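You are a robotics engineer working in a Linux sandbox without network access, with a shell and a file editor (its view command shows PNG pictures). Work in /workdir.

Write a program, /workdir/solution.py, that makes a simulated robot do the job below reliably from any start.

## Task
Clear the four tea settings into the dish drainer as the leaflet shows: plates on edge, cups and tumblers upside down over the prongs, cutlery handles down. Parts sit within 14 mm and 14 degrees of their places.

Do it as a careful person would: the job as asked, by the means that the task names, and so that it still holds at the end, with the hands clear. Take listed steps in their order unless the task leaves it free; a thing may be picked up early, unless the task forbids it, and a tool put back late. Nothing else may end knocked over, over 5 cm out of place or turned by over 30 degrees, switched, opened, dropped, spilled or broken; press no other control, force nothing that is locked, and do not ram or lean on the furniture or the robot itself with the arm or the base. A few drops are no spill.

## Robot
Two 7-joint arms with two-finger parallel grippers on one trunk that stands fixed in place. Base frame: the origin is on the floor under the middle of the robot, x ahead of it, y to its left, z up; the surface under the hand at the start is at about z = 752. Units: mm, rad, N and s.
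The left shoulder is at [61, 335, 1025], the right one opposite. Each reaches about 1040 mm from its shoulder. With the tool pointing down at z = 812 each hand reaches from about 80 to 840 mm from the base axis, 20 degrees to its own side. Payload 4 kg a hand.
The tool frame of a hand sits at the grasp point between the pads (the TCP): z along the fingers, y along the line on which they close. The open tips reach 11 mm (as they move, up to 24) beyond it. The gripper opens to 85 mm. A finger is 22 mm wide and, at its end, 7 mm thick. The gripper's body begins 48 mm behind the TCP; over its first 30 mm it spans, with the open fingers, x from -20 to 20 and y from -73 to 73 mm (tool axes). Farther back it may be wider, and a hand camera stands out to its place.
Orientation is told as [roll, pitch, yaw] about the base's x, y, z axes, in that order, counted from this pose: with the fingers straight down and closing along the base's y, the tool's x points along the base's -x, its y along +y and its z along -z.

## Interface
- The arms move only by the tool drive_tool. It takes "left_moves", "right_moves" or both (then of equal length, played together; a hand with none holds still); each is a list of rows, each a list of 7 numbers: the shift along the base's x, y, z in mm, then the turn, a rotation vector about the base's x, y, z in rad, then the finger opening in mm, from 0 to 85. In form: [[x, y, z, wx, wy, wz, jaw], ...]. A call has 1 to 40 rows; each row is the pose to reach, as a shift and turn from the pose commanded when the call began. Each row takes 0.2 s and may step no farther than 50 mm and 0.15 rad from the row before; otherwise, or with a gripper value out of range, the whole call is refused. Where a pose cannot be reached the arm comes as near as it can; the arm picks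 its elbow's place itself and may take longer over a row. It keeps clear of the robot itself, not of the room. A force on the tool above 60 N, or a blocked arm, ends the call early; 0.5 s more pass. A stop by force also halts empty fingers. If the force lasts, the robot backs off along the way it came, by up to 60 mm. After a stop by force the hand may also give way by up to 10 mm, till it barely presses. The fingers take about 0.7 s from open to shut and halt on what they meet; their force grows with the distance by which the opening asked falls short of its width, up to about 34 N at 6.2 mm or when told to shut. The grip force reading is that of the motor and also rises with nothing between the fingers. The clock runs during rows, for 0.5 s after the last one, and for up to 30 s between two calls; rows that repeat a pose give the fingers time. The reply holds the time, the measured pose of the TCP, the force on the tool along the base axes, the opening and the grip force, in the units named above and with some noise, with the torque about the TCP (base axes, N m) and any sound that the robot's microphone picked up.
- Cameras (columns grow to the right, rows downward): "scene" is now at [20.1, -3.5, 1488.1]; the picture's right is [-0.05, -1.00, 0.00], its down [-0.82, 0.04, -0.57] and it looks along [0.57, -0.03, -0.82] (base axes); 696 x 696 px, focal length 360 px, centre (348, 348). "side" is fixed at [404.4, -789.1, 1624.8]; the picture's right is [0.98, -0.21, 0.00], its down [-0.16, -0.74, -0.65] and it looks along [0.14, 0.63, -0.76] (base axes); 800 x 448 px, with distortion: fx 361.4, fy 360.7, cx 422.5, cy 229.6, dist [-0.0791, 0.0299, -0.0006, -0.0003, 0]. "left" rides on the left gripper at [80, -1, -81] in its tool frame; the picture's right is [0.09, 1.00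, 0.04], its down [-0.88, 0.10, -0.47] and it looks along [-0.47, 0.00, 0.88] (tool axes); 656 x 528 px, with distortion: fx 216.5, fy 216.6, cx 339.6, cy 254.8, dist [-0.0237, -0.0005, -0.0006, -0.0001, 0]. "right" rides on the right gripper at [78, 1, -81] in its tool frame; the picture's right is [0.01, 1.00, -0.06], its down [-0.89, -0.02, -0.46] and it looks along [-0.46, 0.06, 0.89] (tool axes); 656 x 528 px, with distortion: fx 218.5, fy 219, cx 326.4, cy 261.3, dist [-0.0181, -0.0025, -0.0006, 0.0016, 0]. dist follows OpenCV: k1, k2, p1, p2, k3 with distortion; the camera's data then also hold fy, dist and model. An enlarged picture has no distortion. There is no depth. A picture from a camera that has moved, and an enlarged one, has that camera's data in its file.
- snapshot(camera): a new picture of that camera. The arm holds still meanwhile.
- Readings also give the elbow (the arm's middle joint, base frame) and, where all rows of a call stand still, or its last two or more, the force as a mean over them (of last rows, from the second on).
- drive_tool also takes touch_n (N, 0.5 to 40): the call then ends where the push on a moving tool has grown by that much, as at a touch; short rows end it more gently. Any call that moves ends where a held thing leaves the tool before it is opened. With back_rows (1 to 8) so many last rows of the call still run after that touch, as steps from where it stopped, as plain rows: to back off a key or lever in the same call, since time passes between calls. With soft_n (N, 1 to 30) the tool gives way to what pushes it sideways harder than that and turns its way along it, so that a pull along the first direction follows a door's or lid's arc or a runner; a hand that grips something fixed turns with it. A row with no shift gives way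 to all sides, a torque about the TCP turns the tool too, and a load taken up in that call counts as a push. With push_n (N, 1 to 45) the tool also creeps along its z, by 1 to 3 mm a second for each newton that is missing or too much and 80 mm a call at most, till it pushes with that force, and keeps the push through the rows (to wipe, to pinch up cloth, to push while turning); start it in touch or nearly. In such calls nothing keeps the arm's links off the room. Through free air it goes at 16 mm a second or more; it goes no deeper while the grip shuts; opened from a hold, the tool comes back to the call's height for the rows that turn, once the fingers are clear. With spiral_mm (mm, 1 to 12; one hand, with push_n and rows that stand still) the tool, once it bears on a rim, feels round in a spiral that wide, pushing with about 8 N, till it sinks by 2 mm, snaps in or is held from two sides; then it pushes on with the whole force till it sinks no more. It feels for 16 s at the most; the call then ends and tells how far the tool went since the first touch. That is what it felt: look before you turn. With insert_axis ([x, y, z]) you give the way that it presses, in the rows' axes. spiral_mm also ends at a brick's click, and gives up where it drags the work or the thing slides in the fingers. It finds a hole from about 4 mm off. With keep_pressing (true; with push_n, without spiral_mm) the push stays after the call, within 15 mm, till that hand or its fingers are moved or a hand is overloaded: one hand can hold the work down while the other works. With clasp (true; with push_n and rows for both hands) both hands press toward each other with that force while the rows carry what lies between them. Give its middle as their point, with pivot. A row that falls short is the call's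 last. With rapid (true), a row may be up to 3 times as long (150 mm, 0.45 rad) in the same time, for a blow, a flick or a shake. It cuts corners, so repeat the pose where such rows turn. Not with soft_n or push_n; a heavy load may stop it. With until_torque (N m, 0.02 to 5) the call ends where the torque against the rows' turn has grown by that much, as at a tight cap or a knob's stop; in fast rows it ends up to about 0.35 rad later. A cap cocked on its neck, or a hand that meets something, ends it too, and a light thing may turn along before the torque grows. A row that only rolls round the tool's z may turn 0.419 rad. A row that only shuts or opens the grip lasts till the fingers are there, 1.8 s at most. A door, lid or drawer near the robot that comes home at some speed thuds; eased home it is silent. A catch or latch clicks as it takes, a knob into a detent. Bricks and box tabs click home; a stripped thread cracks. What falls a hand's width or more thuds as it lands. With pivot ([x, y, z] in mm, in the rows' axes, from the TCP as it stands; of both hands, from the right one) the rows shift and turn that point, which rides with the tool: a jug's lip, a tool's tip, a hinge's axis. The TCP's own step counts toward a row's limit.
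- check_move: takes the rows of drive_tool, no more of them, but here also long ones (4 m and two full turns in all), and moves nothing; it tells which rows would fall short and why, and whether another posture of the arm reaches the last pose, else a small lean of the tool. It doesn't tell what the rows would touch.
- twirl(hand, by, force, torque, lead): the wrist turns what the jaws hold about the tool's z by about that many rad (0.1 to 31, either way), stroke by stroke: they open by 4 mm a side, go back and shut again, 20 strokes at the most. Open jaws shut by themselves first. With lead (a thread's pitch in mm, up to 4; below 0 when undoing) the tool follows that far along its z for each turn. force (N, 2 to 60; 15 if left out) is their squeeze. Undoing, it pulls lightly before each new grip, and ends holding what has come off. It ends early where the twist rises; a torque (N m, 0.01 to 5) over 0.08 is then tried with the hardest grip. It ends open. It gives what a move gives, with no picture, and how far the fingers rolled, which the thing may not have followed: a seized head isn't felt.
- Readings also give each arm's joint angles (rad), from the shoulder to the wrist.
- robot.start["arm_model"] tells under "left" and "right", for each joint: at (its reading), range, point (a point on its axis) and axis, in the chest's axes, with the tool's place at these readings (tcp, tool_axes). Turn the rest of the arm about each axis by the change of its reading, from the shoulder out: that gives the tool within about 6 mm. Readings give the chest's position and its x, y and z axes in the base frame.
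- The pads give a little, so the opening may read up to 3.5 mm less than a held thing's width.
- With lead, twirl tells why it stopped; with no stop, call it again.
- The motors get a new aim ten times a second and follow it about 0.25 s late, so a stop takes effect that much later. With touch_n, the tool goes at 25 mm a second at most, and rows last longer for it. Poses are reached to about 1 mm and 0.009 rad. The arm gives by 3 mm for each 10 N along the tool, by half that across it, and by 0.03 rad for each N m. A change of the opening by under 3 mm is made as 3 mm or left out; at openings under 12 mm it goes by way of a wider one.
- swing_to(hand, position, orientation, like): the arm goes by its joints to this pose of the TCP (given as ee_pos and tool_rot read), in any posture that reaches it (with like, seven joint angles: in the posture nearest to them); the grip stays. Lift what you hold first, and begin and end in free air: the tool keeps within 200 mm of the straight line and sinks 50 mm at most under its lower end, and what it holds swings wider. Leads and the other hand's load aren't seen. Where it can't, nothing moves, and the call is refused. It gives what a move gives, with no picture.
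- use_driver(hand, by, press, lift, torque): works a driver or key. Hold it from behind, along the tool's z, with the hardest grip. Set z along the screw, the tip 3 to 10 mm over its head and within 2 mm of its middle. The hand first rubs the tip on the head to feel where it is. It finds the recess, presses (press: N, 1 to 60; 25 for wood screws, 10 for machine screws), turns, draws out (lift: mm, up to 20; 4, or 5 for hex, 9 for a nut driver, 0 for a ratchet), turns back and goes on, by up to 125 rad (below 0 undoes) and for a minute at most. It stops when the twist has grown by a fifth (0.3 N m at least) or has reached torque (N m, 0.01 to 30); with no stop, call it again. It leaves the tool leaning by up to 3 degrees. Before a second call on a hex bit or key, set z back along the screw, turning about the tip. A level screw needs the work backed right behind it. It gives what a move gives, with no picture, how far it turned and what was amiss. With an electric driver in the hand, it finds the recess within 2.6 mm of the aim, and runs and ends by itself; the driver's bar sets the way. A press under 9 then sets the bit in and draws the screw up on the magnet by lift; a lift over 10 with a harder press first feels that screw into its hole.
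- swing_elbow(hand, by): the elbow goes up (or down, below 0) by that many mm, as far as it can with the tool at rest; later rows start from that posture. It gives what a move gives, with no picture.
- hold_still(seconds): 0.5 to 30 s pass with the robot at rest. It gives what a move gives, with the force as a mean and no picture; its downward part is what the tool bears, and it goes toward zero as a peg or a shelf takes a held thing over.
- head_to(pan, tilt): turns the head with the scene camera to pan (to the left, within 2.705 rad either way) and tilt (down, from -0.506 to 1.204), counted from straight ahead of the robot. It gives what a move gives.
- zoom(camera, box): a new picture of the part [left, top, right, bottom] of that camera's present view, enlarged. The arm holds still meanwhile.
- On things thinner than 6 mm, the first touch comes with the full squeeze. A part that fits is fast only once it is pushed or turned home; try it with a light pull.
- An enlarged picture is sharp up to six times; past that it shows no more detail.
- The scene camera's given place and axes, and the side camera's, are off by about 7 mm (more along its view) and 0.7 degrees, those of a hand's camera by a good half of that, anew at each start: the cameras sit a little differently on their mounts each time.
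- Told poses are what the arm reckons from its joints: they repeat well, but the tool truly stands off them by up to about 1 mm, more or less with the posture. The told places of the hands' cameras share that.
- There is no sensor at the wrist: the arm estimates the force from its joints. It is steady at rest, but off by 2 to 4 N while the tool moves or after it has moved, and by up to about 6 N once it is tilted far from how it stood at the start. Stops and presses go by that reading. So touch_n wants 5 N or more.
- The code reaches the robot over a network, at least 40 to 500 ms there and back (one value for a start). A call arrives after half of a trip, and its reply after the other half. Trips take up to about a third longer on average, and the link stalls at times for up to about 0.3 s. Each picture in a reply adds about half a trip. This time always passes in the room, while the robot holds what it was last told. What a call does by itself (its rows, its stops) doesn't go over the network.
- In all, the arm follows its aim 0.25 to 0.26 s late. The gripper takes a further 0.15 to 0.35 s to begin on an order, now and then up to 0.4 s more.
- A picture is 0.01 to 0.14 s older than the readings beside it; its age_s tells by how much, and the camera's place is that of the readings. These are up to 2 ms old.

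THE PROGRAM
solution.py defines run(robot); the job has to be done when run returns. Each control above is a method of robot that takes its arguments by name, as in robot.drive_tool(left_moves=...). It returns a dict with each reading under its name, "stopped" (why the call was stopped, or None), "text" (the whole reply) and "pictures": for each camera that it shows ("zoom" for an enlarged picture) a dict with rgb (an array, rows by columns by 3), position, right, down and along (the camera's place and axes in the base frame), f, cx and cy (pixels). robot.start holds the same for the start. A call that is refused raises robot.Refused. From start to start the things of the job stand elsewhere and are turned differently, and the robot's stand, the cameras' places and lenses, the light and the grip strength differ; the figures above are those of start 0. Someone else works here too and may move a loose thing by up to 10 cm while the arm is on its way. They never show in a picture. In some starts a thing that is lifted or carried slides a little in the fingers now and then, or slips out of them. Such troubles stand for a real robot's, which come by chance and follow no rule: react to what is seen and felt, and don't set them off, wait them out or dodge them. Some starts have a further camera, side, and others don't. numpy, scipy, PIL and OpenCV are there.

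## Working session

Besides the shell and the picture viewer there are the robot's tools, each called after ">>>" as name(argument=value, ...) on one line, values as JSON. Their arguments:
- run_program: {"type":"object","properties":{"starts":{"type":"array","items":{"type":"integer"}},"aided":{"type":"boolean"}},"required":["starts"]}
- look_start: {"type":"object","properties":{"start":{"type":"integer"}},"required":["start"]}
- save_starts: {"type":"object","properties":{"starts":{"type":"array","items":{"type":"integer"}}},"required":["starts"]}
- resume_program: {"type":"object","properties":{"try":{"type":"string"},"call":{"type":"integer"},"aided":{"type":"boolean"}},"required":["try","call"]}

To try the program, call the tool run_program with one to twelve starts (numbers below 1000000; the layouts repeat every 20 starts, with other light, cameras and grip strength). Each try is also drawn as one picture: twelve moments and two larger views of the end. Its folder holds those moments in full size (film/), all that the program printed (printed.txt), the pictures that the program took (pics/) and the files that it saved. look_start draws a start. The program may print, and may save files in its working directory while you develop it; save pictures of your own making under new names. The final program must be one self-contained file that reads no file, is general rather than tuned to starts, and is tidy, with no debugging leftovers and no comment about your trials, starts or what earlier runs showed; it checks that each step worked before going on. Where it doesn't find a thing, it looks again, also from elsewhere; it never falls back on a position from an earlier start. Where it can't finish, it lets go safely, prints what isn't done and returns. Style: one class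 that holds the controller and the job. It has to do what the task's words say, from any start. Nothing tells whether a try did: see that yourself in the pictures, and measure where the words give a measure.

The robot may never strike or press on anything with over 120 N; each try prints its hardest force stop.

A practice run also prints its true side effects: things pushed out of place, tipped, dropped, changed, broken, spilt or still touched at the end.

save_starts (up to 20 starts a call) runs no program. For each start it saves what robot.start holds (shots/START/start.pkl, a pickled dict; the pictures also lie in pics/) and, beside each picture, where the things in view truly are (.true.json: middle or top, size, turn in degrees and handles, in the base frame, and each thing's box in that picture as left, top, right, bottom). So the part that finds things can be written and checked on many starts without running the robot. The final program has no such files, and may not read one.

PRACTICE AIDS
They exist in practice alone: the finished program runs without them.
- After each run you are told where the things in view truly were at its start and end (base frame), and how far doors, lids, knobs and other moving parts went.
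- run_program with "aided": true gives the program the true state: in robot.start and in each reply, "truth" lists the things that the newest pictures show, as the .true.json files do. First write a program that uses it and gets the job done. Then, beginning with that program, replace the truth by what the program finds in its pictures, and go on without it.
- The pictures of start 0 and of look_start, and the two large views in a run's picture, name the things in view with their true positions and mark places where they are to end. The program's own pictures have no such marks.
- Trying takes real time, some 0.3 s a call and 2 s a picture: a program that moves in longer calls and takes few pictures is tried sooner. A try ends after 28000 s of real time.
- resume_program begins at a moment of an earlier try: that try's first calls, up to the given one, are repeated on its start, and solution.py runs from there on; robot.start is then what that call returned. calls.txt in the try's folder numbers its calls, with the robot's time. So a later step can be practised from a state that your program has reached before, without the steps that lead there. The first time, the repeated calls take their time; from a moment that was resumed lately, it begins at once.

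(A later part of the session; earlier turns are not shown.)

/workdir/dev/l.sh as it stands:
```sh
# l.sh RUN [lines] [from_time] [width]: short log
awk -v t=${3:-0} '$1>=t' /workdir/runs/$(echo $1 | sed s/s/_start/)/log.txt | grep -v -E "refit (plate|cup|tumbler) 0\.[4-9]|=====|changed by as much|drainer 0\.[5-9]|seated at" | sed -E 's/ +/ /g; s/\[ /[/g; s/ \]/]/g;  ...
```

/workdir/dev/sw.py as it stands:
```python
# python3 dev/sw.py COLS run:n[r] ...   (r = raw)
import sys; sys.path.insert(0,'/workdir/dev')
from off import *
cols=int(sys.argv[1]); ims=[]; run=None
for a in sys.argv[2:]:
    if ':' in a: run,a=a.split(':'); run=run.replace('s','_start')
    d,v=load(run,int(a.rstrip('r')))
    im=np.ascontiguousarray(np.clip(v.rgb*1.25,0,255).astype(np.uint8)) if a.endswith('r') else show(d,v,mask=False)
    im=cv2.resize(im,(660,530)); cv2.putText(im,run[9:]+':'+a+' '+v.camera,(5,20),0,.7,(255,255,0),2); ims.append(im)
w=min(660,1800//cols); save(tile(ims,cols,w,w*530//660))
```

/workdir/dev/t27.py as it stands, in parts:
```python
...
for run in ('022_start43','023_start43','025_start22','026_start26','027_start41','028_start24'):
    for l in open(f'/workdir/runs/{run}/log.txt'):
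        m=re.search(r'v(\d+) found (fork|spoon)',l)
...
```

>>> run_program(starts=[83,87,88,89,100,101,102,103,104,105,106,107], aided=true)

```text
start 83: the program ran to its end; ended at 1465 s after 952 calls; force stops 0; side effects: none; picture: runs/030_start83/film.png
truly, at the start (base frame, mm): dish drainer middle [602.0, -10.0, 798.0], turned -94.0 degrees; blue cake plate middle [582.0, 302.0, 761.0], turned -68.0 degrees; cake fork middle [575.0, 320.0, 772.0], turned 22.0 degrees; coffee spoon middle [589.0, 283.0, 770.0], turned 19.0 degrees; blue cup middle [443.0, -519.0, 777.0], turned -169.0 degrees; yellow tumbler middle [747.0, 426.0, 789.0], turned 82.0 degrees; blue cake plate middle [775.0, 285.0, 761.0], turned -132.0 degrees; cake fork middle [788.0, 299.0, 772.0], turned -42.0 degrees; coffee spoon middle [761.0, 267.0, 771.0], turned 138.0 degrees; blue cup middle [610.0, 443.0, 777.0], turned 42.0 degrees; yellow tumbler middle [828.0, 460.0, 789.0], turned 36.0 degrees; blue cake plate middle [504.0, -328.0, 761.0], turned -84.0 degrees; cake fork middle [502.0, -309.0, 771.0], turned -5.0 degrees; coffee spoon middle [506.0, -348.0, 770.0], turned 6.0 degrees; blue cup middle [654.0, -498.0, 777.0], turned 123.0 degrees; yellow tumbler middle [519.0, 476.0, 789.0], turned -132.0 degrees
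truly, at the end (base frame, mm): dish drainer middle [602.0, -10.0, 798.0], turned -94.0 degrees; blue cake plate middle [666.0, 155.0, 838.0], turned 167.0 degrees; cake fork middle [546.0, 48.0, 826.0], turned 86.0 degrees; coffee spoon middle [500.0, 47.0, 819.0], turned 88.0 degrees; blue cup middle [622.0, -155.0, 788.0], turned -95.0 degrees; yellow tumbler middle [630.0, -58.0, 799.0], turned -47.0 degrees; blue cake plate middle [662.0, 109.0, 837.0], turned 177.0 degrees; cake fork middle [549.0, 90.0, 826.0], turned 76.0 degrees; coffee spoon middle [504.0, 89.0, 818.0], turned 93.0 degrees; blue cup middle [689.0, -160.0, 788.0], turned -94.0 degrees; yellow tumbler middle [567.0, -53.0, 799.0], turned -101.0 degrees; blue cake plate middle [659.0, 63.0, 838.0], turned 173.0 degrees; cake fork middle [557.0, 175.0, 825.0], turned 60.0 degrees; coffee spoon middle [510.0, 174.0, 818.0], turned 82.0 degrees; blue cup middle [494.0, -144.0, 788.0], turned -95.0 degrees; yellow tumbler middle [694.0, -63.0, 799.0], turned 97.0 degrees
All four settings are in the drainer.

start 87: the program ran to its end; ended at 1628 s after 945 calls; force stops 0; side effects: none; picture: runs/030_start87/film.png
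truly, at the start (base frame, mm): dish drainer middle [657.0, -59.0, 802.0], turned -92.0 degrees; blue cake plate middle [556.0, 253.0, 765.0], turned -75.0 degrees; cake fork middle [551.0, 272.0, 776.0], turned 15.0 degrees; coffee spoon middle [561.0, 237.0, 774.0], turned -165.0 degrees; blue cup middle [779.0, -531.0, 782.0], turned -83.0 degrees; yellow tumbler middle [716.0, 389.0, 793.0], turned 123.0 degrees; blue cake plate middle [766.0, 248.0, 765.0], turned -91.0 degrees; cake fork middle [766.0, 268.0, 776.0], turned -1.0 degrees; coffee spoon middle [765.0, 228.0, 774.0], turned -7.0 degrees; blue cup middle [622.0, 387.0, 782.0], turned 38.0 degrees; yellow tumbler middle [804.0, 386.0, 793.0], turned 89.0 degrees; blue cake plate middle [566.0, -389.0, 765.0], turned -93.0 degrees; cake fork middle [568.0, -370.0, 776.0], turned -3.0 degrees; coffee spoon middle [565.0, -410.0, 774.0], turned -3.0 degrees; blue cup middle [542.0, -540.0, 782.0], turned -95.0 degrees; yellow tumbler middle [623.0, -538.0, 793.0], turned -104.0 degrees
truly, at the end (base frame, mm): dish drainer middle [657.0, -60.0, 802.0], turned -92.0 degrees; blue cake plate middle [716.0, 111.0, 843.0], turned 178.0 degrees; cake fork middle [599.0, -3.0, 831.0], turned 85.0 degrees; coffee spoon middle [553.0, -6.0, 823.0], turned 89.0 degrees; blue cup middle [553.0, -200.0, 792.0], turned -91.0 degrees; yellow tumbler middle [689.0, -108.0, 803.0], turned 14.0 degrees; blue cake plate middle [714.0, 64.0, 843.0], turned -176.0 degrees; cake fork middle [600.0, 40.0, 831.0], turned 76.0 degrees; coffee spoon middle [553.0, 37.0, 823.0], turned 84.0 degrees; blue cup middle [750.0, -208.0, 792.0], turned -92.0 degrees; yellow tumbler middle [623.0, -105.0, 803.0], turned -151.0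 degrees; blue cake plate middle [713.0, 17.0, 844.0], turned 176.0 degrees; cake fork middle [604.0, 126.0, 831.0], turned 75.0 degrees; coffee spoon middle [557.0, 124.0, 823.0], turned 93.0 degrees; blue cup middle [684.0, -207.0, 792.0], turned -92.0 degrees; yellow tumbler middle [557.0, -102.0, 803.0], turned 20.0 degrees
All four settings are in the drainer.

start 88: the program ran to its end; ended at 1475 s after 995 calls; force stops 0; side effects: none; picture: runs/030_start88/film.png
truly, at the start (base frame, mm): dish drainer middle [590.0, 90.0, 790.0], turned -86.0 degrees; blue cake plate middle [466.0, 386.0, 752.0], turned -176.0 degrees; cake fork middle [486.0, 387.0, 764.0], turned -87.0 degrees; coffee spoon middle [451.0, 384.0, 762.0], turned 94.0 degrees; blue cup middle [750.0, 614.0, 769.0], turned 9.0 degrees; yellow tumbler middle [657.0, -370.0, 781.0], turned 118.0 degrees; blue cake plate middle [662.0, 396.0, 752.0], turned -118.0 degrees; cake fork middle [671.0, 413.0, 764.0], turned -28.0 degrees; coffee spoon middle [652.0, 374.0, 762.0], turned 152.0 degrees; blue cup middle [580.0, -348.0, 769.0], turned -166.0 degrees; yellow tumbler middle [607.0, 544.0, 781.0], turned 81.0 degrees; blue cake plate middle [487.0, -242.0, 752.0], turned 89.0 degrees; cake fork middle [486.0, -262.0, 764.0], turned 175.0 degrees; coffee spoon middle [488.0, -221.0, 762.0], turned 179.0 degrees; blue cup middle [500.0, -375.0, 769.0], turned -90.0 degrees; yellow tumbler middle [463.0, 522.0, 781.0], turned -100.0 degrees
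truly, at the end (base frame, mm): dish drainer middle [590.0, 90.0, 790.0], turned -86.0 degrees; blue cake plate middle [632.0, 268.0, 831.0], turned -174.0 degrees; cake fork middle [526.0, 141.0, 819.0], turned 100.0 degrees; coffee spoon middle [479.0, 133.0, 811.0], turned 95.0 degrees; blue cup middle [633.0, -56.0, 780.0], turned -86.0 degrees; yellow tumbler middle [560.0, 38.0, 791.0], turned 176.0 degrees; blue cake plate middle [635.0, 220.0, 831.0], turned -169.0 degrees; cake fork middle [529.0, 185.0, 818.0], turned 41.0 degrees; coffee spoon middle [475.0, 176.0, 811.0], turned 88.0 degrees; blue cup middle [499.0, -65.0, 780.0], turned -88.0 degrees; yellow tumbler middle [628.0, 44.0, 791.0], turned -137.0 degrees; blue cake plate middle [638.0, 173.0, 832.0], turned 14.0 degrees; cake fork middle [510.0, 270.0, 818.0], turned 170.0 degrees; coffee spoon middle [470.0, 264.0, 812.0], turned 88.0 degrees; blue cup middle [566.0, -60.0, 780.0], turned -85.0 degrees; yellow tumbler middle [693.0, 49.0, 791.0], turned 74.0 degrees
Not in the drainer: fork

start 89: the program ran to its end; ended at 1824 s after 1013 calls; force stops 0; side effects: none; picture: runs/030_start89/film.png
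truly, at the start (base frame, mm): dish drainer middle [479.0, -72.0, 802.0], turned -90.0 degrees; blue cake plate middle [366.0, 255.0, 763.0], turned 24.0 degrees; cake fork middle [347.0, 247.0, 775.0], turned 114.0 degrees; coffee spoon middle [383.0, 263.0, 773.0], turned -66.0 degrees; blue cup middle [671.0, -520.0, 780.0], turned 156.0 degrees; yellow tumbler middle [420.0, 408.0, 792.0], turned 114.0 degrees; blue cake plate middle [545.0, 250.0, 763.0], turned -102.0 degrees; cake fork middle [549.0, 270.0, 775.0], turned -12.0 degrees; coffee spoon middle [544.0, 238.0, 772.0], turned 164.0 degrees; blue cup middle [515.0, 450.0, 780.0], turned 89.0 degrees; yellow tumbler middle [602.0, 440.0, 792.0], turned 85.0 degrees; blue cake plate middle [401.0, -404.0, 763.0], turned -84.0 degrees; cake fork middle [399.0, -384.0, 775.0], turned 6.0 degrees; coffee spoon middle [403.0, -425.0, 773.0], turned 6.0 degrees; blue cup middle [507.0, -507.0, 780.0], turned 60.0 degrees; yellow tumbler middle [416.0, -539.0, 792.0], turned -92.0 degrees
truly, at the end (base frame, mm): dish drainer middle [479.0, -72.0, 802.0], turned -90.0 degrees; blue cake plate middle [533.0, 105.0, 843.0], turned 118.0 degrees; cake fork middle [415.0, -16.0, 831.0], turned 80.0 degrees; coffee spoon middle [368.0, -21.0, 823.0], turned 89.0 degrees; blue cup middle [377.0, -222.0, 791.0], turned -87.0 degrees; yellow tumbler middle [512.0, -120.0, 803.0], turned -163.0 degrees; blue cake plate middle [533.0, 57.0, 843.0], turned -5.0 degrees; cake fork middle [418.0, 28.0, 831.0], turned 84.0 degrees; coffee spoon middle [369.0, 23.0, 823.0], turned 88.0 degrees; blue cup middle [579.0, -223.0, 791.0], turned -86.0 degrees; yellow tumbler middle [445.0, -121.0, 803.0], turned -134.0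 degrees; blue cake plate middle [532.0, 9.0, 845.0], turned -1.0 degrees; cake fork middle [418.0, 117.0, 831.0], turned 87.0 degrees; coffee spoon middle [370.0, 112.0, 823.0], turned 85.0 degrees; blue cup middle [511.0, -223.0, 791.0], turned -94.0 degrees; yellow tumbler middle [378.0, -121.0, 803.0], turned -38.0 degrees
Not in the drainer: fork

start 100: the program ran to its end; ended at 1368 s after 921 calls; force stops 0; side effects: none; picture: runs/030_start100/film.png
truly, at the start (base frame, mm): dish drainer middle [557.0, -53.0, 799.0], turned -97.0 degrees; blue cake plate middle [429.0, 254.0, 762.0], turned -62.0 degrees; cake fork middle [420.0, 272.0, 773.0], turned 28.0 degrees; coffee spoon middle [438.0, 240.0, 771.0], turned -152.0 degrees; blue cup middle [680.0, 407.0, 778.0], turned -129.0 degrees; yellow tumbler middle [666.0, -493.0, 790.0], turned 95.0 degrees; blue cake plate middle [616.0, 276.0, 762.0], turned -94.0 degrees; cake fork middle [618.0, 295.0, 773.0], turned -4.0 degrees; coffee spoon middle [616.0, 253.0, 772.0], turned 176.0 degrees; blue cup middle [591.0, 414.0, 778.0], turned 96.0 degrees; yellow tumbler middle [572.0, -491.0, 790.0], turned 59.0 degrees; blue cake plate middle [500.0, -371.0, 762.0], turned 3.0 degrees; cake fork middle [480.0, -372.0, 773.0], turned 93.0 degrees; coffee spoon middle [520.0, -370.0, 771.0], turned 93.0 degrees; blue cup middle [444.0, -531.0, 778.0], turned -103.0 degrees; yellow tumbler middle [389.0, 454.0, 790.0], turned -93.0 degrees
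truly, at the end (base frame, mm): dish drainer middle [557.0, -53.0, 799.0], turned -97.0 degrees; blue cake plate middle [629.0, 109.0, 839.0], turned -7.0 degrees; cake fork middle [503.0, 7.0, 827.0], turned 73.0 degrees; coffee spoon middle [458.0, 8.0, 820.0], turned 80.0 degrees; blue cup middle [507.0, -193.0, 789.0], turned -98.0 degrees; yellow tumbler middle [519.0, -96.0, 800.0], turned 168.0 degrees; blue cake plate middle [623.0, 63.0, 839.0], turned 178.0 degrees; cake fork middle [508.0, 49.0, 827.0], turned 68.0 degrees; coffee spoon middle [463.0, 50.0, 820.0], turned 75.0 degrees; blue cup middle [571.0, -199.0, 789.0], turned -97.0 degrees; yellow tumbler middle [584.0, -104.0, 800.0], turned -140.0 degrees; blue cake plate middle [617.0, 17.0, 839.0], turned 176.0 degrees; cake fork middle [519.0, 134.0, 827.0], turned 77.0 degrees; coffee spoon middle [473.0, 135.0, 820.0], turned 75.0 degrees; blue cup middle [442.0, -184.0, 789.0], turned -96.0 degrees; yellow tumbler middle [646.0, -112.0, 800.0], turned -148.0 degrees
All four settings are in the drainer.

start 101: the program ran to its end; ended at 1977 s after 1152 calls; force stops 0; side effects: none; picture: runs/030_start101/film.png
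truly, at the start (base frame, mm): dish drainer middle [506.0, 2.0, 791.0], turned -97.0 degrees; blue cake plate middle [387.0, 323.0, 753.0], turned -60.0 degrees; cake fork middle [377.0, 340.0, 765.0], turned 30.0 degrees; coffee spoon middle [392.0, 316.0, 762.0], turned -147.0 degrees; blue cup middle [439.0, 519.0, 770.0], turned -10.0 degrees; yellow tumbler middle [381.0, 468.0, 781.0], turned 120.0 degrees; blue cake plate middle [585.0, 320.0, 753.0], turned -124.0 degrees; cake fork middle [597.0, 336.0, 765.0], turned -34.0 degrees; coffee spoon middle [574.0, 300.0, 763.0], turned 146.0 degrees; blue cup middle [442.0, -492.0, 770.0], turned -25.0 degrees; yellow tumbler middle [619.0, 505.0, 781.0], turned 85.0 degrees; blue cake plate middle [345.0, -305.0, 753.0], turned 74.0 degrees; cake fork middle [339.0, -324.0, 765.0], turned 164.0 degrees; coffee spoon middle [350.0, -282.0, 763.0], turned -16.0 degrees; blue cup middle [350.0, -448.0, 770.0], turned -108.0 degrees; yellow tumbler middle [534.0, 515.0, 781.0], turned -91.0 degrees
truly, at the end (base frame, mm): dish drainer middle [506.0, 2.0, 791.0], turned -97.0 degrees; blue cake plate middle [579.0, 167.0, 831.0], turned -4.0 degrees; cake fork middle [450.0, 63.0, 819.0], turned 91.0 degrees; coffee spoon middle [403.0, 65.0, 812.0], turned 92.0 degrees; blue cup middle [585.0, -156.0, 780.0], turned -98.0 degrees; yellow tumbler middle [400.0, -30.0, 792.0], turned -59.0 degrees; blue cake plate middle [573.0, 120.0, 832.0], turned 175.0 degrees; cake fork middle [457.0, 106.0, 819.0], turned 79.0 degrees; coffee spoon middle [409.0, 107.0, 812.0], turned 95.0 degrees; blue cup middle [454.0, -137.0, 780.0], turned -97.0 degrees; yellow tumbler middle [532.0, -49.0, 792.0], turned 27.0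 degrees; blue cake plate middle [567.0, 74.0, 831.0], turned 172.0 degrees; cake fork middle [469.0, 192.0, 819.0], turned 78.0 degrees; coffee spoon middle [422.0, 193.0, 812.0], turned 89.0 degrees; blue cup middle [520.0, -146.0, 780.0], turned -97.0 degrees; yellow tumbler middle [595.0, -57.0, 792.0], turned -116.0 degrees
All four settings are in the drainer.

start 102: the program ran to its end; ended at 1421 s after 933 calls; force stops 0; side effects: none; picture: runs/030_start102/film.png
truly, at the start (base frame, mm): dish drainer middle [547.0, -59.0, 794.0], turned -99.0 degrees; blue cake plate middle [501.0, 285.0, 755.0], turned -66.0 degrees; cake fork middle [493.0, 303.0, 767.0], turned 24.0 degrees; coffee spoon middle [510.0, 269.0, 765.0], turned -156.0 degrees; blue cup middle [445.0, 430.0, 773.0], turned 111.0 degrees; yellow tumbler middle [701.0, -514.0, 784.0], turned 125.0 degrees; blue cake plate middle [683.0, 267.0, 755.0], turned -104.0 degrees; cake fork middle [688.0, 287.0, 767.0], turned -17.0 degrees; coffee spoon middle [678.0, 246.0, 765.0], turned -14.0 degrees; blue cup middle [678.0, 434.0, 773.0], turned 53.0 degrees; yellow tumbler middle [768.0, 428.0, 784.0], turned 87.0 degrees; blue cake plate middle [427.0, -364.0, 755.0], turned 168.0 degrees; cake fork middle [447.0, -368.0, 767.0], turned -101.0 degrees; coffee spoon middle [406.0, -359.0, 765.0], turned -102.0 degrees; blue cup middle [521.0, 411.0, 773.0], turned -109.0 degrees; yellow tumbler middle [515.0, -509.0, 784.0], turned -85.0 degrees
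truly, at the end (base frame, mm): dish drainer middle [547.0, -59.0, 794.0], turned -99.0 degrees; blue cake plate middle [629.0, 109.0, 836.0], turned -10.0 degrees; cake fork middle [493.0, 7.0, 823.0], turned 75.0 degrees; coffee spoon middle [444.0, 10.0, 816.0], turned 76.0 degrees; blue cup middle [623.0, -224.0, 783.0], turned -98.0 degrees; yellow tumbler middle [438.0, -90.0, 795.0], turned 105.0 degrees; blue cake plate middle [620.0, 61.0, 836.0], turned 176.0 degrees; cake fork middle [501.0, 51.0, 823.0], turned 77.0 degrees; coffee spoon middle [452.0, 54.0, 816.0], turned 78.0 degrees; blue cup middle [489.0, -203.0, 783.0], turned -100.0 degrees; yellow tumbler middle [638.0, -123.0, 795.0], turned -107.0 degrees; blue cake plate middle [613.0, 13.0, 836.0], turned -8.0 degrees; cake fork middle [514.0, 139.0, 823.0], turned 73.0 degrees; coffee spoon middle [466.0, 142.0, 816.0], turned 85.0 degrees; blue cup middle [555.0, -212.0, 783.0], turned -101.0 degrees; yellow tumbler middle [505.0, -102.0, 795.0], turned 16.0 degrees
All four settings are in the drainer.

start 103: the program ran to its end; ended at 1901 s after 1072 calls; force stops 0; side effects: none; picture: runs/030_start103/film.png
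truly, at the start (base frame, mm): dish drainer middle [602.0, -10.0, 798.0], turned -94.0 degrees; blue cake plate middle [582.0, 302.0, 761.0], turned -68.0 degrees; cake fork middle [575.0, 320.0, 772.0], turned 22.0 degrees; coffee spoon middle [589.0, 283.0, 770.0], turned 19.0 degrees; blue cup middle [443.0, -519.0, 777.0], turned -169.0 degrees; yellow tumbler middle [747.0, 426.0, 789.0], turned 82.0 degrees; blue cake plate middle [775.0, 285.0, 761.0], turned -132.0 degrees; cake fork middle [788.0, 299.0, 772.0], turned -42.0 degrees; coffee spoon middle [761.0, 267.0, 771.0], turned 138.0 degrees; blue cup middle [610.0, 443.0, 777.0], turned 42.0 degrees; yellow tumbler middle [828.0, 460.0, 789.0], turned 36.0 degrees; blue cake plate middle [504.0, -328.0, 761.0], turned -84.0 degrees; cake fork middle [502.0, -309.0, 771.0], turned -5.0 degrees; coffee spoon middle [506.0, -348.0, 770.0], turned 6.0 degrees; blue cup middle [654.0, -498.0, 777.0], turned 123.0 degrees; yellow tumbler middle [519.0, 476.0, 789.0], turned -132.0 degrees
truly, at the end (base frame, mm): dish drainer middle [602.0, -10.0, 798.0], turned -94.0 degrees; blue cake plate middle [666.0, 155.0, 838.0], turned -4.0 degrees; cake fork middle [547.0, 47.0, 826.0], turned 88.0 degrees; coffee spoon middle [500.0, 47.0, 819.0], turned 79.0 degrees; blue cup middle [621.0, -154.0, 788.0], turned -95.0 degrees; yellow tumbler middle [631.0, -59.0, 799.0], turned 165.0 degrees; blue cake plate middle [663.0, 109.0, 838.0], turned 177.0 degrees; cake fork middle [550.0, 90.0, 825.0], turned 85.0 degrees; coffee spoon middle [503.0, 89.0, 818.0], turned 88.0 degrees; blue cup middle [685.0, -160.0, 788.0], turned -95.0 degrees; yellow tumbler middle [567.0, -54.0, 799.0], turned -94.0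 degrees; blue cake plate middle [659.0, 63.0, 838.0], turned 172.0 degrees; cake fork middle [556.0, 175.0, 824.0], turned 90.0 degrees; coffee spoon middle [510.0, 174.0, 818.0], turned 83.0 degrees; blue cup middle [493.0, -144.0, 788.0], turned -95.0 degrees; yellow tumbler middle [694.0, -63.0, 799.0], turned 91.0 degrees
All four settings are in the drainer.

start 104: the program ran to its end; ended at 1483 s after 950 calls; force stops 0; side effects: none; picture: runs/030_start104/film.png
truly, at the start (base frame, mm): dish drainer middle [546.0, 9.0, 799.0], turned -81.0 degrees; blue cake plate middle [490.0, 320.0, 759.0], turned -75.0 degrees; cake fork middle [485.0, 340.0, 771.0], turned 15.0 degrees; coffee spoon middle [496.0, 299.0, 770.0], turned 21.0 degrees; blue cup middle [435.0, 526.0, 777.0], turned 108.0 degrees; yellow tumbler middle [535.0, 489.0, 789.0], turned 92.0 degrees; blue cake plate middle [683.0, 334.0, 759.0], turned -117.0 degrees; cake fork middle [693.0, 352.0, 771.0], turned -27.0 degrees; coffee spoon middle [674.0, 315.0, 770.0], turned -27.0 degrees; blue cup middle [631.0, 464.0, 777.0], turned 44.0 degrees; yellow tumbler middle [724.0, 475.0, 789.0], turned 53.0 degrees; blue cake plate middle [435.0, -330.0, 759.0], turned -91.0 degrees; cake fork middle [435.0, -309.0, 771.0], turned -1.0 degrees; coffee spoon middle [435.0, -351.0, 770.0], turned -1.0 degrees; blue cup middle [569.0, -454.0, 777.0], turned 89.0 degrees; yellow tumbler middle [389.0, -442.0, 789.0], turned -142.0 degrees
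truly, at the end (base frame, mm): dish drainer middle [546.0, 9.0, 799.0], turned -81.0 degrees; blue cake plate middle [572.0, 195.0, 841.0], turned 8.0 degrees; cake fork middle [474.0, 55.0, 828.0], turned 92.0 degrees; coffee spoon middle [426.0, 43.0, 821.0], turned 92.0 degrees; blue cup middle [668.0, -126.0, 788.0], turned -81.0 degrees; yellow tumbler middle [653.0, -25.0, 800.0], turned -94.0 degrees; blue cake plate middle [579.0, 146.0, 841.0], turned -170.0 degrees; cake fork middle [467.0, 100.0, 828.0], turned 89.0 degrees; coffee spoon middle [420.0, 87.0, 821.0], turned 101.0 degrees; blue cup middle [601.0, -137.0, 788.0], turned -80.0 degrees; yellow tumbler middle [585.0, -34.0, 800.0], turned 117.0 degrees; blue cake plate middle [587.0, 98.0, 841.0], turned -162.0 degrees; cake fork middle [454.0, 188.0, 828.0], turned 102.0 degrees; coffee spoon middle [407.0, 176.0, 820.0], turned 96.0 degrees; blue cup middle [465.0, -155.0, 788.0], turned -83.0 degrees; yellow tumbler middle [518.0, -44.0, 800.0], turned 91.0 degrees
All four settings are in the drainer.

start 105: the program ran to its end; ended at 1720 s after 935 calls; force stops 0; side effects: none; picture: runs/030_start105/film.png
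truly, at the start (base frame, mm): dish drainer middle [543.0, 35.0, 808.0], turned -91.0 degrees; blue cake plate middle [402.0, 347.0, 770.0], turned -77.0 degrees; cake fork middle [398.0, 366.0, 782.0], turned 13.0 degrees; coffee spoon middle [407.0, 331.0, 779.0], turned -167.0 degrees; blue cup middle [570.0, 513.0, 787.0], turned -49.0 degrees; yellow tumbler middle [476.0, 489.0, 798.0], turned 105.0 degrees; blue cake plate middle [603.0, 343.0, 770.0], turned -115.0 degrees; cake fork middle [611.0, 361.0, 782.0], turned -25.0 degrees; coffee spoon middle [594.0, 321.0, 780.0], turned 155.0 degrees; blue cup middle [668.0, 529.0, 787.0], turned -33.0 degrees; yellow tumbler middle [344.0, 469.0, 798.0], turned 68.0 degrees; blue cake plate middle [417.0, -273.0, 770.0], turned -110.0 degrees; cake fork middle [424.0, -255.0, 782.0], turned -20.0 degrees; coffee spoon middle [409.0, -292.0, 780.0], turned -20.0 degrees; blue cup middle [370.0, -458.0, 787.0], turned -108.0 degrees; yellow tumbler middle [482.0, -474.0, 798.0], turned -97.0 degrees
truly, at the end (base frame, mm): dish drainer middle [543.0, 34.0, 808.0], turned -91.0 degrees; blue cake plate middle [596.0, 206.0, 848.0], turned -1.0 degrees; cake fork middle [482.0, 89.0, 836.0], turned 96.0 degrees; coffee spoon middle [434.0, 85.0, 829.0], turned 90.0 degrees; blue cup middle [638.0, -112.0, 797.0], turned -92.0 degrees; yellow tumbler middle [574.0, -12.0, 809.0], turned -156.0 degrees; blue cake plate middle [595.0, 159.0, 848.0], turned -148.0 degrees; cake fork middle [482.0, 132.0, 836.0], turned 88.0 degrees; coffee spoon middle [435.0, 128.0, 829.0], turned 86.0 degrees; blue cup middle [573.0, -111.0, 797.0], turned -90.0 degrees; yellow tumbler middle [638.0, -13.0, 809.0], turned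 81.0 degrees; blue cake plate middle [595.0, 112.0, 848.0], turned 0.0 degrees; cake fork middle [483.0, 219.0, 836.0], turned 83.0 degrees; coffee spoon middle [438.0, 214.0, 829.0], turned 90.0 degrees; blue cup middle [509.0, -110.0, 797.0], turned -91.0 degrees; yellow tumbler middle [508.0, -12.0, 809.0], turned 58.0 degrees
All four settings are in the drainer.

start 106: the program ran to its end; ended at 1644 s after 965 calls; force stops 0; side effects: none; picture: runs/030_start106/film.png
truly, at the start (base frame, mm): dish drainer middle [515.0, -94.0, 789.0], turned -91.0 degrees; blue cake plate middle [357.0, 262.0, 751.0], turned -84.0 degrees; cake fork middle [355.0, 282.0, 763.0], turned 6.0 degrees; coffee spoon middle [360.0, 246.0, 761.0], turned -174.0 degrees; blue cup middle [569.0, -564.0, 768.0], turned 93.0 degrees; yellow tumbler middle [424.0, 360.0, 779.0], turned 123.0 degrees; blue cake plate middle [561.0, 267.0, 751.0], turned -94.0 degrees; cake fork middle [563.0, 287.0, 763.0], turned -4.0 degrees; coffee spoon middle [561.0, 244.0, 761.0], turned 176.0 degrees; blue cup middle [502.0, 397.0, 768.0], turned 83.0 degrees; yellow tumbler middle [572.0, 388.0, 779.0], turned 120.0 degrees; blue cake plate middle [413.0, -386.0, 751.0], turned -88.0 degrees; cake fork middle [413.0, -366.0, 763.0], turned 2.0 degrees; coffee spoon middle [413.0, -406.0, 761.0], turned 2.0 degrees; blue cup middle [496.0, -574.0, 768.0], turned 71.0 degrees; yellow tumbler middle [290.0, 385.0, 779.0], turned -103.0 degrees
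truly, at the end (base frame, mm): dish drainer middle [515.0, -94.0, 789.0], turned -91.0 degrees; blue cake plate middle [569.0, 77.0, 829.0], turned 0.0 degrees; cake fork middle [454.0, -39.0, 817.0], turned 80.0 degrees; coffee spoon middle [409.0, -43.0, 810.0], turned 86.0 degrees; blue cup middle [412.0, -237.0, 778.0], turned -91.0 degrees; yellow tumbler middle [546.0, -142.0, 790.0], turned -175.0 degrees; blue cake plate middle [569.0, 30.0, 829.0], turned 172.0 degrees; cake fork middle [457.0, 4.0, 817.0], turned 82.0 degrees; coffee spoon middle [409.0, 0.0, 810.0], turned 90.0 degrees; blue cup middle [611.0, -241.0, 778.0], turned -89.0 degrees; yellow tumbler middle [481.0, -141.0, 790.0], turned -170.0 degrees; blue cake plate middle [568.0, -16.0, 829.0], turned -2.0 degrees; cake fork middle [456.0, 90.0, 817.0], turned 89.0 degrees; coffee spoon middle [411.0, 86.0, 810.0], turned 85.0 degrees; blue cup middle [478.0, -239.0, 778.0], turned -92.0 degrees; yellow tumbler middle [610.0, -143.0, 790.0], turned 178.0 degrees
All four settings are in the drainer.

start 107: the program ran to its end; ended at 2275 s after 1265 calls; force stops 0; side effects: none; picture: runs/030_start107/film.png
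truly, at the start (base frame, mm): dish drainer middle [657.0, -59.0, 802.0], turned -92.0 degrees; blue cake plate middle [556.0, 253.0, 765.0], turned -75.0 degrees; cake fork middle [551.0, 272.0, 776.0], turned 15.0 degrees; coffee spoon middle [561.0, 237.0, 774.0], turned -165.0 degrees; blue cup middle [779.0, -531.0, 782.0], turned -83.0 degrees; yellow tumbler middle [716.0, 389.0, 793.0], turned 123.0 degrees; blue cake plate middle [766.0, 248.0, 765.0], turned -91.0 degrees; cake fork middle [766.0, 268.0, 776.0], turned -1.0 degrees; coffee spoon middle [765.0, 228.0, 774.0], turned -7.0 degrees; blue cup middle [622.0, 387.0, 782.0], turned 38.0 degrees; yellow tumbler middle [804.0, 386.0, 793.0], turned 89.0 degrees; blue cake plate middle [566.0, -389.0, 765.0], turned -93.0 degrees; cake fork middle [568.0, -370.0, 776.0], turned -3.0 degrees; coffee spoon middle [565.0, -410.0, 774.0], turned -3.0 degrees; blue cup middle [542.0, -540.0, 782.0], turned -95.0 degrees; yellow tumbler middle [623.0, -538.0, 793.0], turned -104.0 degrees
truly, at the end (base frame, mm): dish drainer middle [657.0, -59.0, 802.0], turned -92.0 degrees; blue cake plate middle [716.0, 111.0, 843.0], turned 177.0 degrees; cake fork middle [598.0, -3.0, 831.0], turned 83.0 degrees; coffee spoon middle [553.0, -6.0, 823.0], turned 89.0 degrees; blue cup middle [557.0, -203.0, 792.0], turned -91.0 degrees; yellow tumbler middle [688.0, -108.0, 803.0], turned -5.0 degrees; blue cake plate middle [714.0, 64.0, 843.0], turned -177.0 degrees; cake fork middle [601.0, 40.0, 831.0], turned 91.0 degrees; coffee spoon middle [554.0, 37.0, 823.0], turned 88.0 degrees; blue cup middle [750.0, -209.0, 792.0], turned -92.0 degrees; yellow tumbler middle [623.0, -105.0, 803.0], turned -31.0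 degrees; blue cake plate middle [713.0, 17.0, 843.0], turned 175.0 degrees; cake fork middle [603.0, 126.0, 831.0], turned 90.0 degrees; coffee spoon middle [557.0, 124.0, 824.0], turned 82.0 degrees; blue cup middle [684.0, -205.0, 792.0], turned -92.0 degrees; yellow tumbler middle [556.0, -102.0, 803.0], turned 32.0 degrees
All four settings are in the drainer.
```

```bash
cd /workdir; grep -E "TROUBLE|MEM" runs/030_*/log.txt | sed -E 's/runs\/030_start//; s/\/log.txt//' | cut -c1-110 | awk '{k=$1; $1=""; if(k!=p) printf "\n%s", k; p=k; printf ";%s", $0}' | sed 's/TROUBLE //g' | cut -c1-1500
```

```text
100:1368; MEM ['271800', '87120']
101:; 176 a spoon slipped out of the left hand; 254 the right hand did not get hold of a spoon; 274 a spoon has turned in the fingers; 284 a spoon has turned in the fingers; 284 there is no room to put a spoon down
101:1337; a tumbler slipped out of the left hand
101:1390; the left arm finds no free way; the left arm finds no free way; the left arm finds no free way
101:1619; a tumbler slipped out of the right hand
101:1755; a tumbler slipped out of the right hand
101:1806; a tumbler slipped out of the right hand
101:1977; MEM ['354664', '91232']
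102:1420; MEM ['274224', '115992']
103:; 477 a fork slipped out of the left hand; 540 a fork slipped out of the left hand; 628 a fork did not go down into its place; 628 a fork can't be passed to the other hand; 628 a fork can't be passed to the other hand; 628 the right arm finds no free way; 628 a fork can't be passed to the other hand; 628 the right arm finds no free way; 628 a fork can't be passed to the other hand; 628 the right arm finds no free way; 628 a fork can't be passed to the other hand; 628 the right arm finds no free way; 628 a fork can't be passed to the other hand; 628 the right arm finds no free way; 628 a fork can't be passed to the other hand; 628 the right arm finds no free way; 628 a fork can't be passed to the other hand; 628 the right arm finds no free way; 628 a fork can't be passed to the other hand
103:1484; a tumbler is no longer where it was
103:1901; MEM ['346316', '76720']
104:1174; a tumbler is no longer where it was
104:1483; MEM ['345232', '109068']
105:1720; MEM ['277792', '114816']
106:1285; a tumbler is no longer where it was
106:1644; MEM ['353192', '110480']
107:; 234 a spoon slipped out of the right hand; 427 a fork slipped out of the left hand; 544 a fork slipped out of the left hand; 883 a fork is nowhere to be seen; 935 a fork slipped out of the right hand
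107:1112; a fork is no longer where it was
107:1204; a fork is no longer where it was
107:2275; MEM ['424920', '182028']
83:; 630 a plate is no longer where it was
83:1465; MEM ['354812', '91500']
87:1628; MEM ['274980', '83980']
88:; 799 a cup is no longer where it was
88:1399; a fork does not sit in its place
88:1464; a fork does not sit in its place; no hand gets at a fork; no hand gets at a fork; no hand gets at a fork; no hand gets at a fork; no hand gets at a fork; no hand gets at a fork; no hand gets at a fork; no hand gets at a fork; no hand gets at a fork; no hand gets at a fork; no hand gets at a fork; no hand gets at a fork; no hand gets at a fork; no hand gets at a fork
88:1475; MEM ['401676', '76504']
89:; 294 a fork is nowhere to be seen; 504 a fork is nowhere to be seen
89:1824; MEM ['311596', '88680']
```

```bash
cd /workdir; sh dev/l.sh 030s88 400 0 150 | grep -E -A1 "FIT fork" | grep -v "^--" | grep -v taken | cut -c1-135 | sed -E 's/ d \[[^]]*\]?//' 
```

```text
 359 v72 FIT fork 0.53 [598. 425. 893.] y-89 t26 | err [1. 0.1 0.2] y-89 t28 [-3.7 3. 5.2] 0 0.53 0.33 0.
 374 v74 FIT fork 0.48 [525. 134. 891.] y-95 t90 | err [0.2 1.5 2.2] y42 t90 [0. 6.5 -0.4] 0 0.36 0.62
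 381 touched 1.7765606758547392 
 388 v77 FIT fork 0.59 [525. 141. 820.] y106 t97 | err [0.2 -0.1 0.5] y100 t96 [-1.1 8.2 -1.6] 0 0.39 0.
 388 SEAT fork 3 [-7.2 -0.1 -0.2] [1.3 -6.5 2.7]
 412 v82 FIT fork 0.53 [597. 426. 893.] y-90 t26 | err [0.4 -0.7 0.4] y-89 t28 [0.1 5.1 8.4] 0 0.54 0.35 0
 427 v84 FIT fork 0.46 [524. 176. 887.] y109 t91 | err [0.8 0.3 -1.8] y28 t90 [0.2 8.8 -0.8] 0 0.43 0.5
 436 touched -2.523071965285112 
 444 v87 FIT fork 0.60 [523. 184. 818.] y84 t95 | err [-0.1 0. -1.2] y77 t95 [2.6 7.7 -1.3] 0 0.41 0.73
 444 SEAT fork 2 [-6.4 0.3 -1.9] [-0.9 -4.6 4.1]
 472 v92 FIT fork 0.54 [642. -241. 892.] y90 t19 | err [-0.3 -2.8 -2.2] y91 t20 [-0.1 -3.7 8.6] 0 0.49 0
 490 v94 FIT fork 0.54 [516. 267. 890.] y-22 t89 | err [0.9 -0.4 -2.6] y9 t90 [-1.2 9.4 -0.7] 0 0.59 0.42
 499 touched -2.884772765842399 
 506 v97 FIT fork 0.74 [515. 274. 817.] y40 t91 | err [0.1 2.8 -2.2] y75 t95 [-1.5 11.2 -1.3] 0 0.63 0.74
 506 SEAT fork 0 [-8.7 -1.6 -2.9] [-1.6 -1.1 4.8]
 536 v102 FIT fork 0.54 [641. -243. 892.] y91 t19 0 0.58 0.58 0.46
 558 v104 FIT fork 0.56 [520. 223. 890.] y-90 t87 0 0.60 0.44
 566 touched -1.0387281543604558 
 573 v107 FIT fork 0.62 [520. 230. 817.] y96 t96 | err [5.4 -41.4 -1.9] y73 t95 [0.7 6.3 -1.] 0 0.41 0.73
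 573 SEAT fork 1 [-8.1 0.8 -2.6] [0. -6.2 4.1]
 580 v109 FIT fork 0.74 [514. 273. 817.] y44 t92 | err [-0.5 1.9 -1.9] y73 t95 [-2.6 9.9 -1.3] 0 0.68 0.
 580 SEAT fork 0 [-7.8 -2.3 -2.6] [-2.9 -2.1 7.6]
 583 v111 FIT fork 0.67 [518. 231. 817.] y78 t96 | err [3.3 -40.1 -2.1] y73 t95 [-1.2 6.6 -1.1] 0 0.59 0
 583 SEAT fork 1 [-9.5 -1.2 -2.9] [-1.8 -5.7 3.3]
 586 v113 FIT fork 0.63 [522. 184. 818.] y75 t95 | err [-1.1 -0. -1.2] y76 t95 [-1.3 7.6 -1.1] 0 0.52 0.
 586 SEAT fork 2 [-6.5 -0.6 -1.9] [-1.8 -4.7 3.8]
 591 v115 FIT fork 0.63 [525. 140. 819.] y103 t96 | err [0.3 -0.5 -0.] y100 t96 [-1.5 8.2 -1.6] 0 0.48 0.7
 591 SEAT fork 3 [-6.7 -0.1 -0.8] [0.9 -6.4 2.6]
1390 v270 FIT fork 0.51 [522. 268. 818.] y41 t99 | err [-1.5 -3.9 0.] y34 t95 [-6.5 1.8 1.] 1 0.26 0.76
1390 SEAT fork 0 [-2.4 5.4 -1.7] [-17.9 -11.1 10.1]
1394 v272 FIT fork 0.61 [522. 269. 817.] y36 t97 | err [-1.8 -2.6 -0.7] y34 t95 [-6. 4.2 0.3] 0 0.34 0.
1394 SEAT fork 0 [-3.8 5.2 -2.4] [-16.8 -8.8 9.]
1399 v274 FIT fork 0.61 [522. 270. 817.] y35 t97 | err [-1.8 -2.4 -0.7] y34 t95 [-5.9 4.5 0.2] 0 0.34 0.
1399 SEAT fork 0 [-4. 5.2 -2.4] [-16.6 -8.5 8.9]
1404 v276 FIT fork 0.61 [521. 229. 817.] y97 t97 | err [-3.4 -43. -1.5] y34 t95 [9.9 7.9 -2.3] 0 0.37 0
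1404 SEAT fork 1 [-7.4 1. -3.2] [-0.1 -7.3 7.6]
1408 v278 FIT fork 0.63 [524. 185. 818.] y66 t94 | err [0.9 0.8 -0.6] y70 t95 [-2.1 7.1 -1.] 0 0.51 0.59
1408 SEAT fork 2 [-7.1 1.4 -1.3] [-2.5 -4.5 3.3]
1411 v280 FIT fork 0.63 [526. 140. 818.] y102 t96 | err [1. -0.6 -0.6] y100 t97 [-1.7 8.7 -1.6] 0 0.47 0
1411 SEAT fork 3 [-6.6 0.6 -1.3] [0.7 -6. 1.9]
1441 v294 FIT fork 0.39 [518. 265. 893.] y-117 t90 | err [-3.2 -1.7 3.1] y-150 t87 [-3. 6.7 -0.4] 0 0.34 
1448 touched 2.69655974767079 [-1.6, -4.8, 0.9]
1455 v297 FIT fork 0.54 [510. 268. 817.] y158 t92 | err [0.1 -2.4 -1.] y170 t89 [-0.6 4.4 -0.7] 1 0.4
1455 SEAT fork 0 [-2.7 -7. -2.8] [12.2 -3.7 -18.3]
1460 v299 FIT fork 0.61 [510. 268. 816.] y157 t92 | err [-0. -2.4 -1.8] y170 t89 [-1. 4.5 -0.8] 0 0.48 0.6
1460 SEAT fork 0 [-2.7 -7.1 -3.5] [11.8 -3.7 -18.]
1464 v301 FIT fork 0.61 [510. 268. 816.] y158 t92 | err [-0.4 -2.4 -1.7] y170 t89 [-1.2 4.7 -0.8] 0 0.46 0
1464 SEAT fork 0 [-2.8 -7.5 -3.4] [11.5 -3.5 -17.4]
```

```bash
cd /workdir; sh dev/l.sh 030s89 400 0 120 | grep -E "found (fork|spoon)|SEARCH|examined|TROUB|pick" | head -48 | sed -E 's/\| err.*//' | cut -c1-70
```

```text
 76 v21 found spoon 0.79 [613. -400. 773.] y-170 t2
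 76 v21 found fork 0.77 [604. -362. 775.] y9 t2
 83 v23 found spoon 0.85 [545. 238. 773.] y163 t2 
 83 v23 found fork 0.66 [548. 271. 775.] y-12 t2 
 89 v25 found spoon 0.88 [404. -425. 773.] y6 t2 
 89 v25 found fork 0.73 [397. -384. 775.] y6 t2 
 95 v27 found spoon 0.78 [384. 262. 773.] y-66 t2 
 95 v27 found fork 0.67 [347. 246. 775.] y113 t2 
 104 SEARCH fork 35 [0.]
 111 SEARCH fork 36 [8.5 7.1 6.9 5.9 6.3 6.8 7.6 6.4]
 111 SEARCH fork 36 [0.]
 127 SEARCH fork 37 [8.5 6.5 7.5 6.1 5.8 8.5 6.1 9.5]
 137 SEARCH fork 38 [7.4 7.4 7.1 6.9 6.1 6.6 7.3 6.8]
 149 SEARCH fork 39 [5.1 6.3 6.8 7. 5.1 7.2 6.4 7.]
 160 SEARCH fork 40 [8. 6.9 7.2 6.9 6.5 6.7 7.2 8.]
 172 SEARCH fork 41 [5.7 6.2 6.3 5.6 5.5 5.7 5.7 6.1]
 185 SEARCH fork 42 [9.4 10.2 9.4 10.1 8.6 8.8 8.9 8.6]
 199 SEARCH fork 43 [5.2 8.8 7. 5. 9.1 9.2 6.4 4.7]
 212 SEARCH fork 44 [6. 6.7 5.9 6.5 6.9 6.6 6.1 6.7]
 224 SEARCH fork 45 [14.7 9. 9.3 14.3 11.3 14.7 13.9 9.3]
 237 SEARCH fork 46 [6.4 5.7 5.8 12.8 8.5 8.2 5.1 6.1]
 247 SEARCH fork 47 [7.1 7.8 7. 6.4 7.1 6.4 6.6 6.4]
 260 SEARCH fork 48 [7.5 8.8 8.4 8.9 9.5 6.8 7.5 9.8]
 271 SEARCH fork 49 [7.3 7. 7.3 7.1 6.3 7. 6.7 6.9]
 281 SEARCH fork 50 [5.8 6. 5. 4.5 5.1 5.8 4.8 4.6]
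 294 SEARCH fork 51 [8.3 8.3 7.4 6.4 7.1 6.7 7.3 8.]
 294 TROUBLE a fork is nowhere to be seen
 303 SEARCH fork 59 [0.]
 310 SEARCH fork 60 [8. 12.3 12.3 7.2 8.3 5.7 6.5 5.5]
 310 SEARCH fork 60 [0.]
 328 SEARCH fork 61 [7.3 9.4 8.4 6.7 7.3 8.4 9.4 7.]
 339 SEARCH fork 62 [7.7 7.3 7.5 8. 6.8 7.1 6.9 8.3]
 352 SEARCH fork 63 [6.7 5.1 6.1 7.3 8.6 6.7 6.5 5.2]
 362 SEARCH fork 64 [6.5 6.8 6.6 6.8 6.4 6.3 6. 5.9]
 373 SEARCH fork 65 [8.2 7.4 6.2 5.8 5.3 6.2 5.1 6.9]
 389 SEARCH fork 66 [6.5 7.8 7.8 6.8 7.3 6.8 5.8 5.8]
 403 SEARCH fork 67 [6.9 7.7 8. 6.9 8.3 8. 5.4 6.9]
 416 SEARCH fork 68 [9.1 8.7 8.7 7.6 5.8 6.3 7.5 6.1]
 431 SEARCH fork 69 [9.4 15.3 9.6 8.9 14.1 8.4 14. 8.8]
 444 SEARCH fork 70 [6. 5.7 6.1 6.1 5.4 5.5 5. 6.6]
 455 SEARCH fork 71 [7.6 7.6 7.6 7.6 6.9 5.9 6.6 6.7]
 469 SEARCH fork 72 [8.4 8.9 9. 7.7 9.2 7.7 6.6 6.6]
 480 SEARCH fork 73 [7. 6.8 7.5 6.8 7. 6.2 7.5 7.3]
 490 SEARCH fork 74 [7. 7.2 5.3 7. 7.9 6. 5.7 7.4]
 504 SEARCH fork 75 [7. 6.8 6.4 6.6 6.2 6.4 7. 6.8]
 504 TROUBLE a fork is nowhere to be seen
 515 pick left handle cost 0.5 z [-0. 0. -1.] jaw 19
 575 pick left handle cost 0.1 z [0. -0. -1.] jaw 19
```

```bash
cd /workdir; grep -E "^ *(89|95) " runs/030_start89/log.txt | grep -E "fork|spoon" | sed -E 's/ +/ /g' | cut -c1-140; python3 -W ignore dev/sw.py 2 030s89:28 28r
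```

```text
 89 v25 refit spoon 0.49 [ 610. -400. 773.] y-170 t2 d [-2.3 -0.7 0. 0. -0. 0.1]
 89 v25 refit fork 0.36 [ 604. -362. 775.] y9 t2 d [0. 0. 0. 0. 0. 0.]
 89 v25 found spoon 0.88 [ 404. -425. 773.] y6 t2 | err [ 0.8 -0. 0.3] y6 t2 [-0.1 1. 2. ]
 89 v25 found fork 0.73 [ 397. -384. 775.] y6 t2 | err [-1.6 0.5 -0. ] y6 t9 [-0.1 -2.7 8. ]
 95 v27 found spoon 0.78 [384. 262. 773.] y-66 t2 | err [ 0.5 -0.5 0.3] y-66 t2 [1.1 0.5 2. ]
 95 v27 found fork 0.67 [347. 246. 775.] y113 t2 | err [ 0.3 -0.8 -0. ] y114 t9 [ 0.5 -0.1 8.2]
 95 ===== fork 0
```

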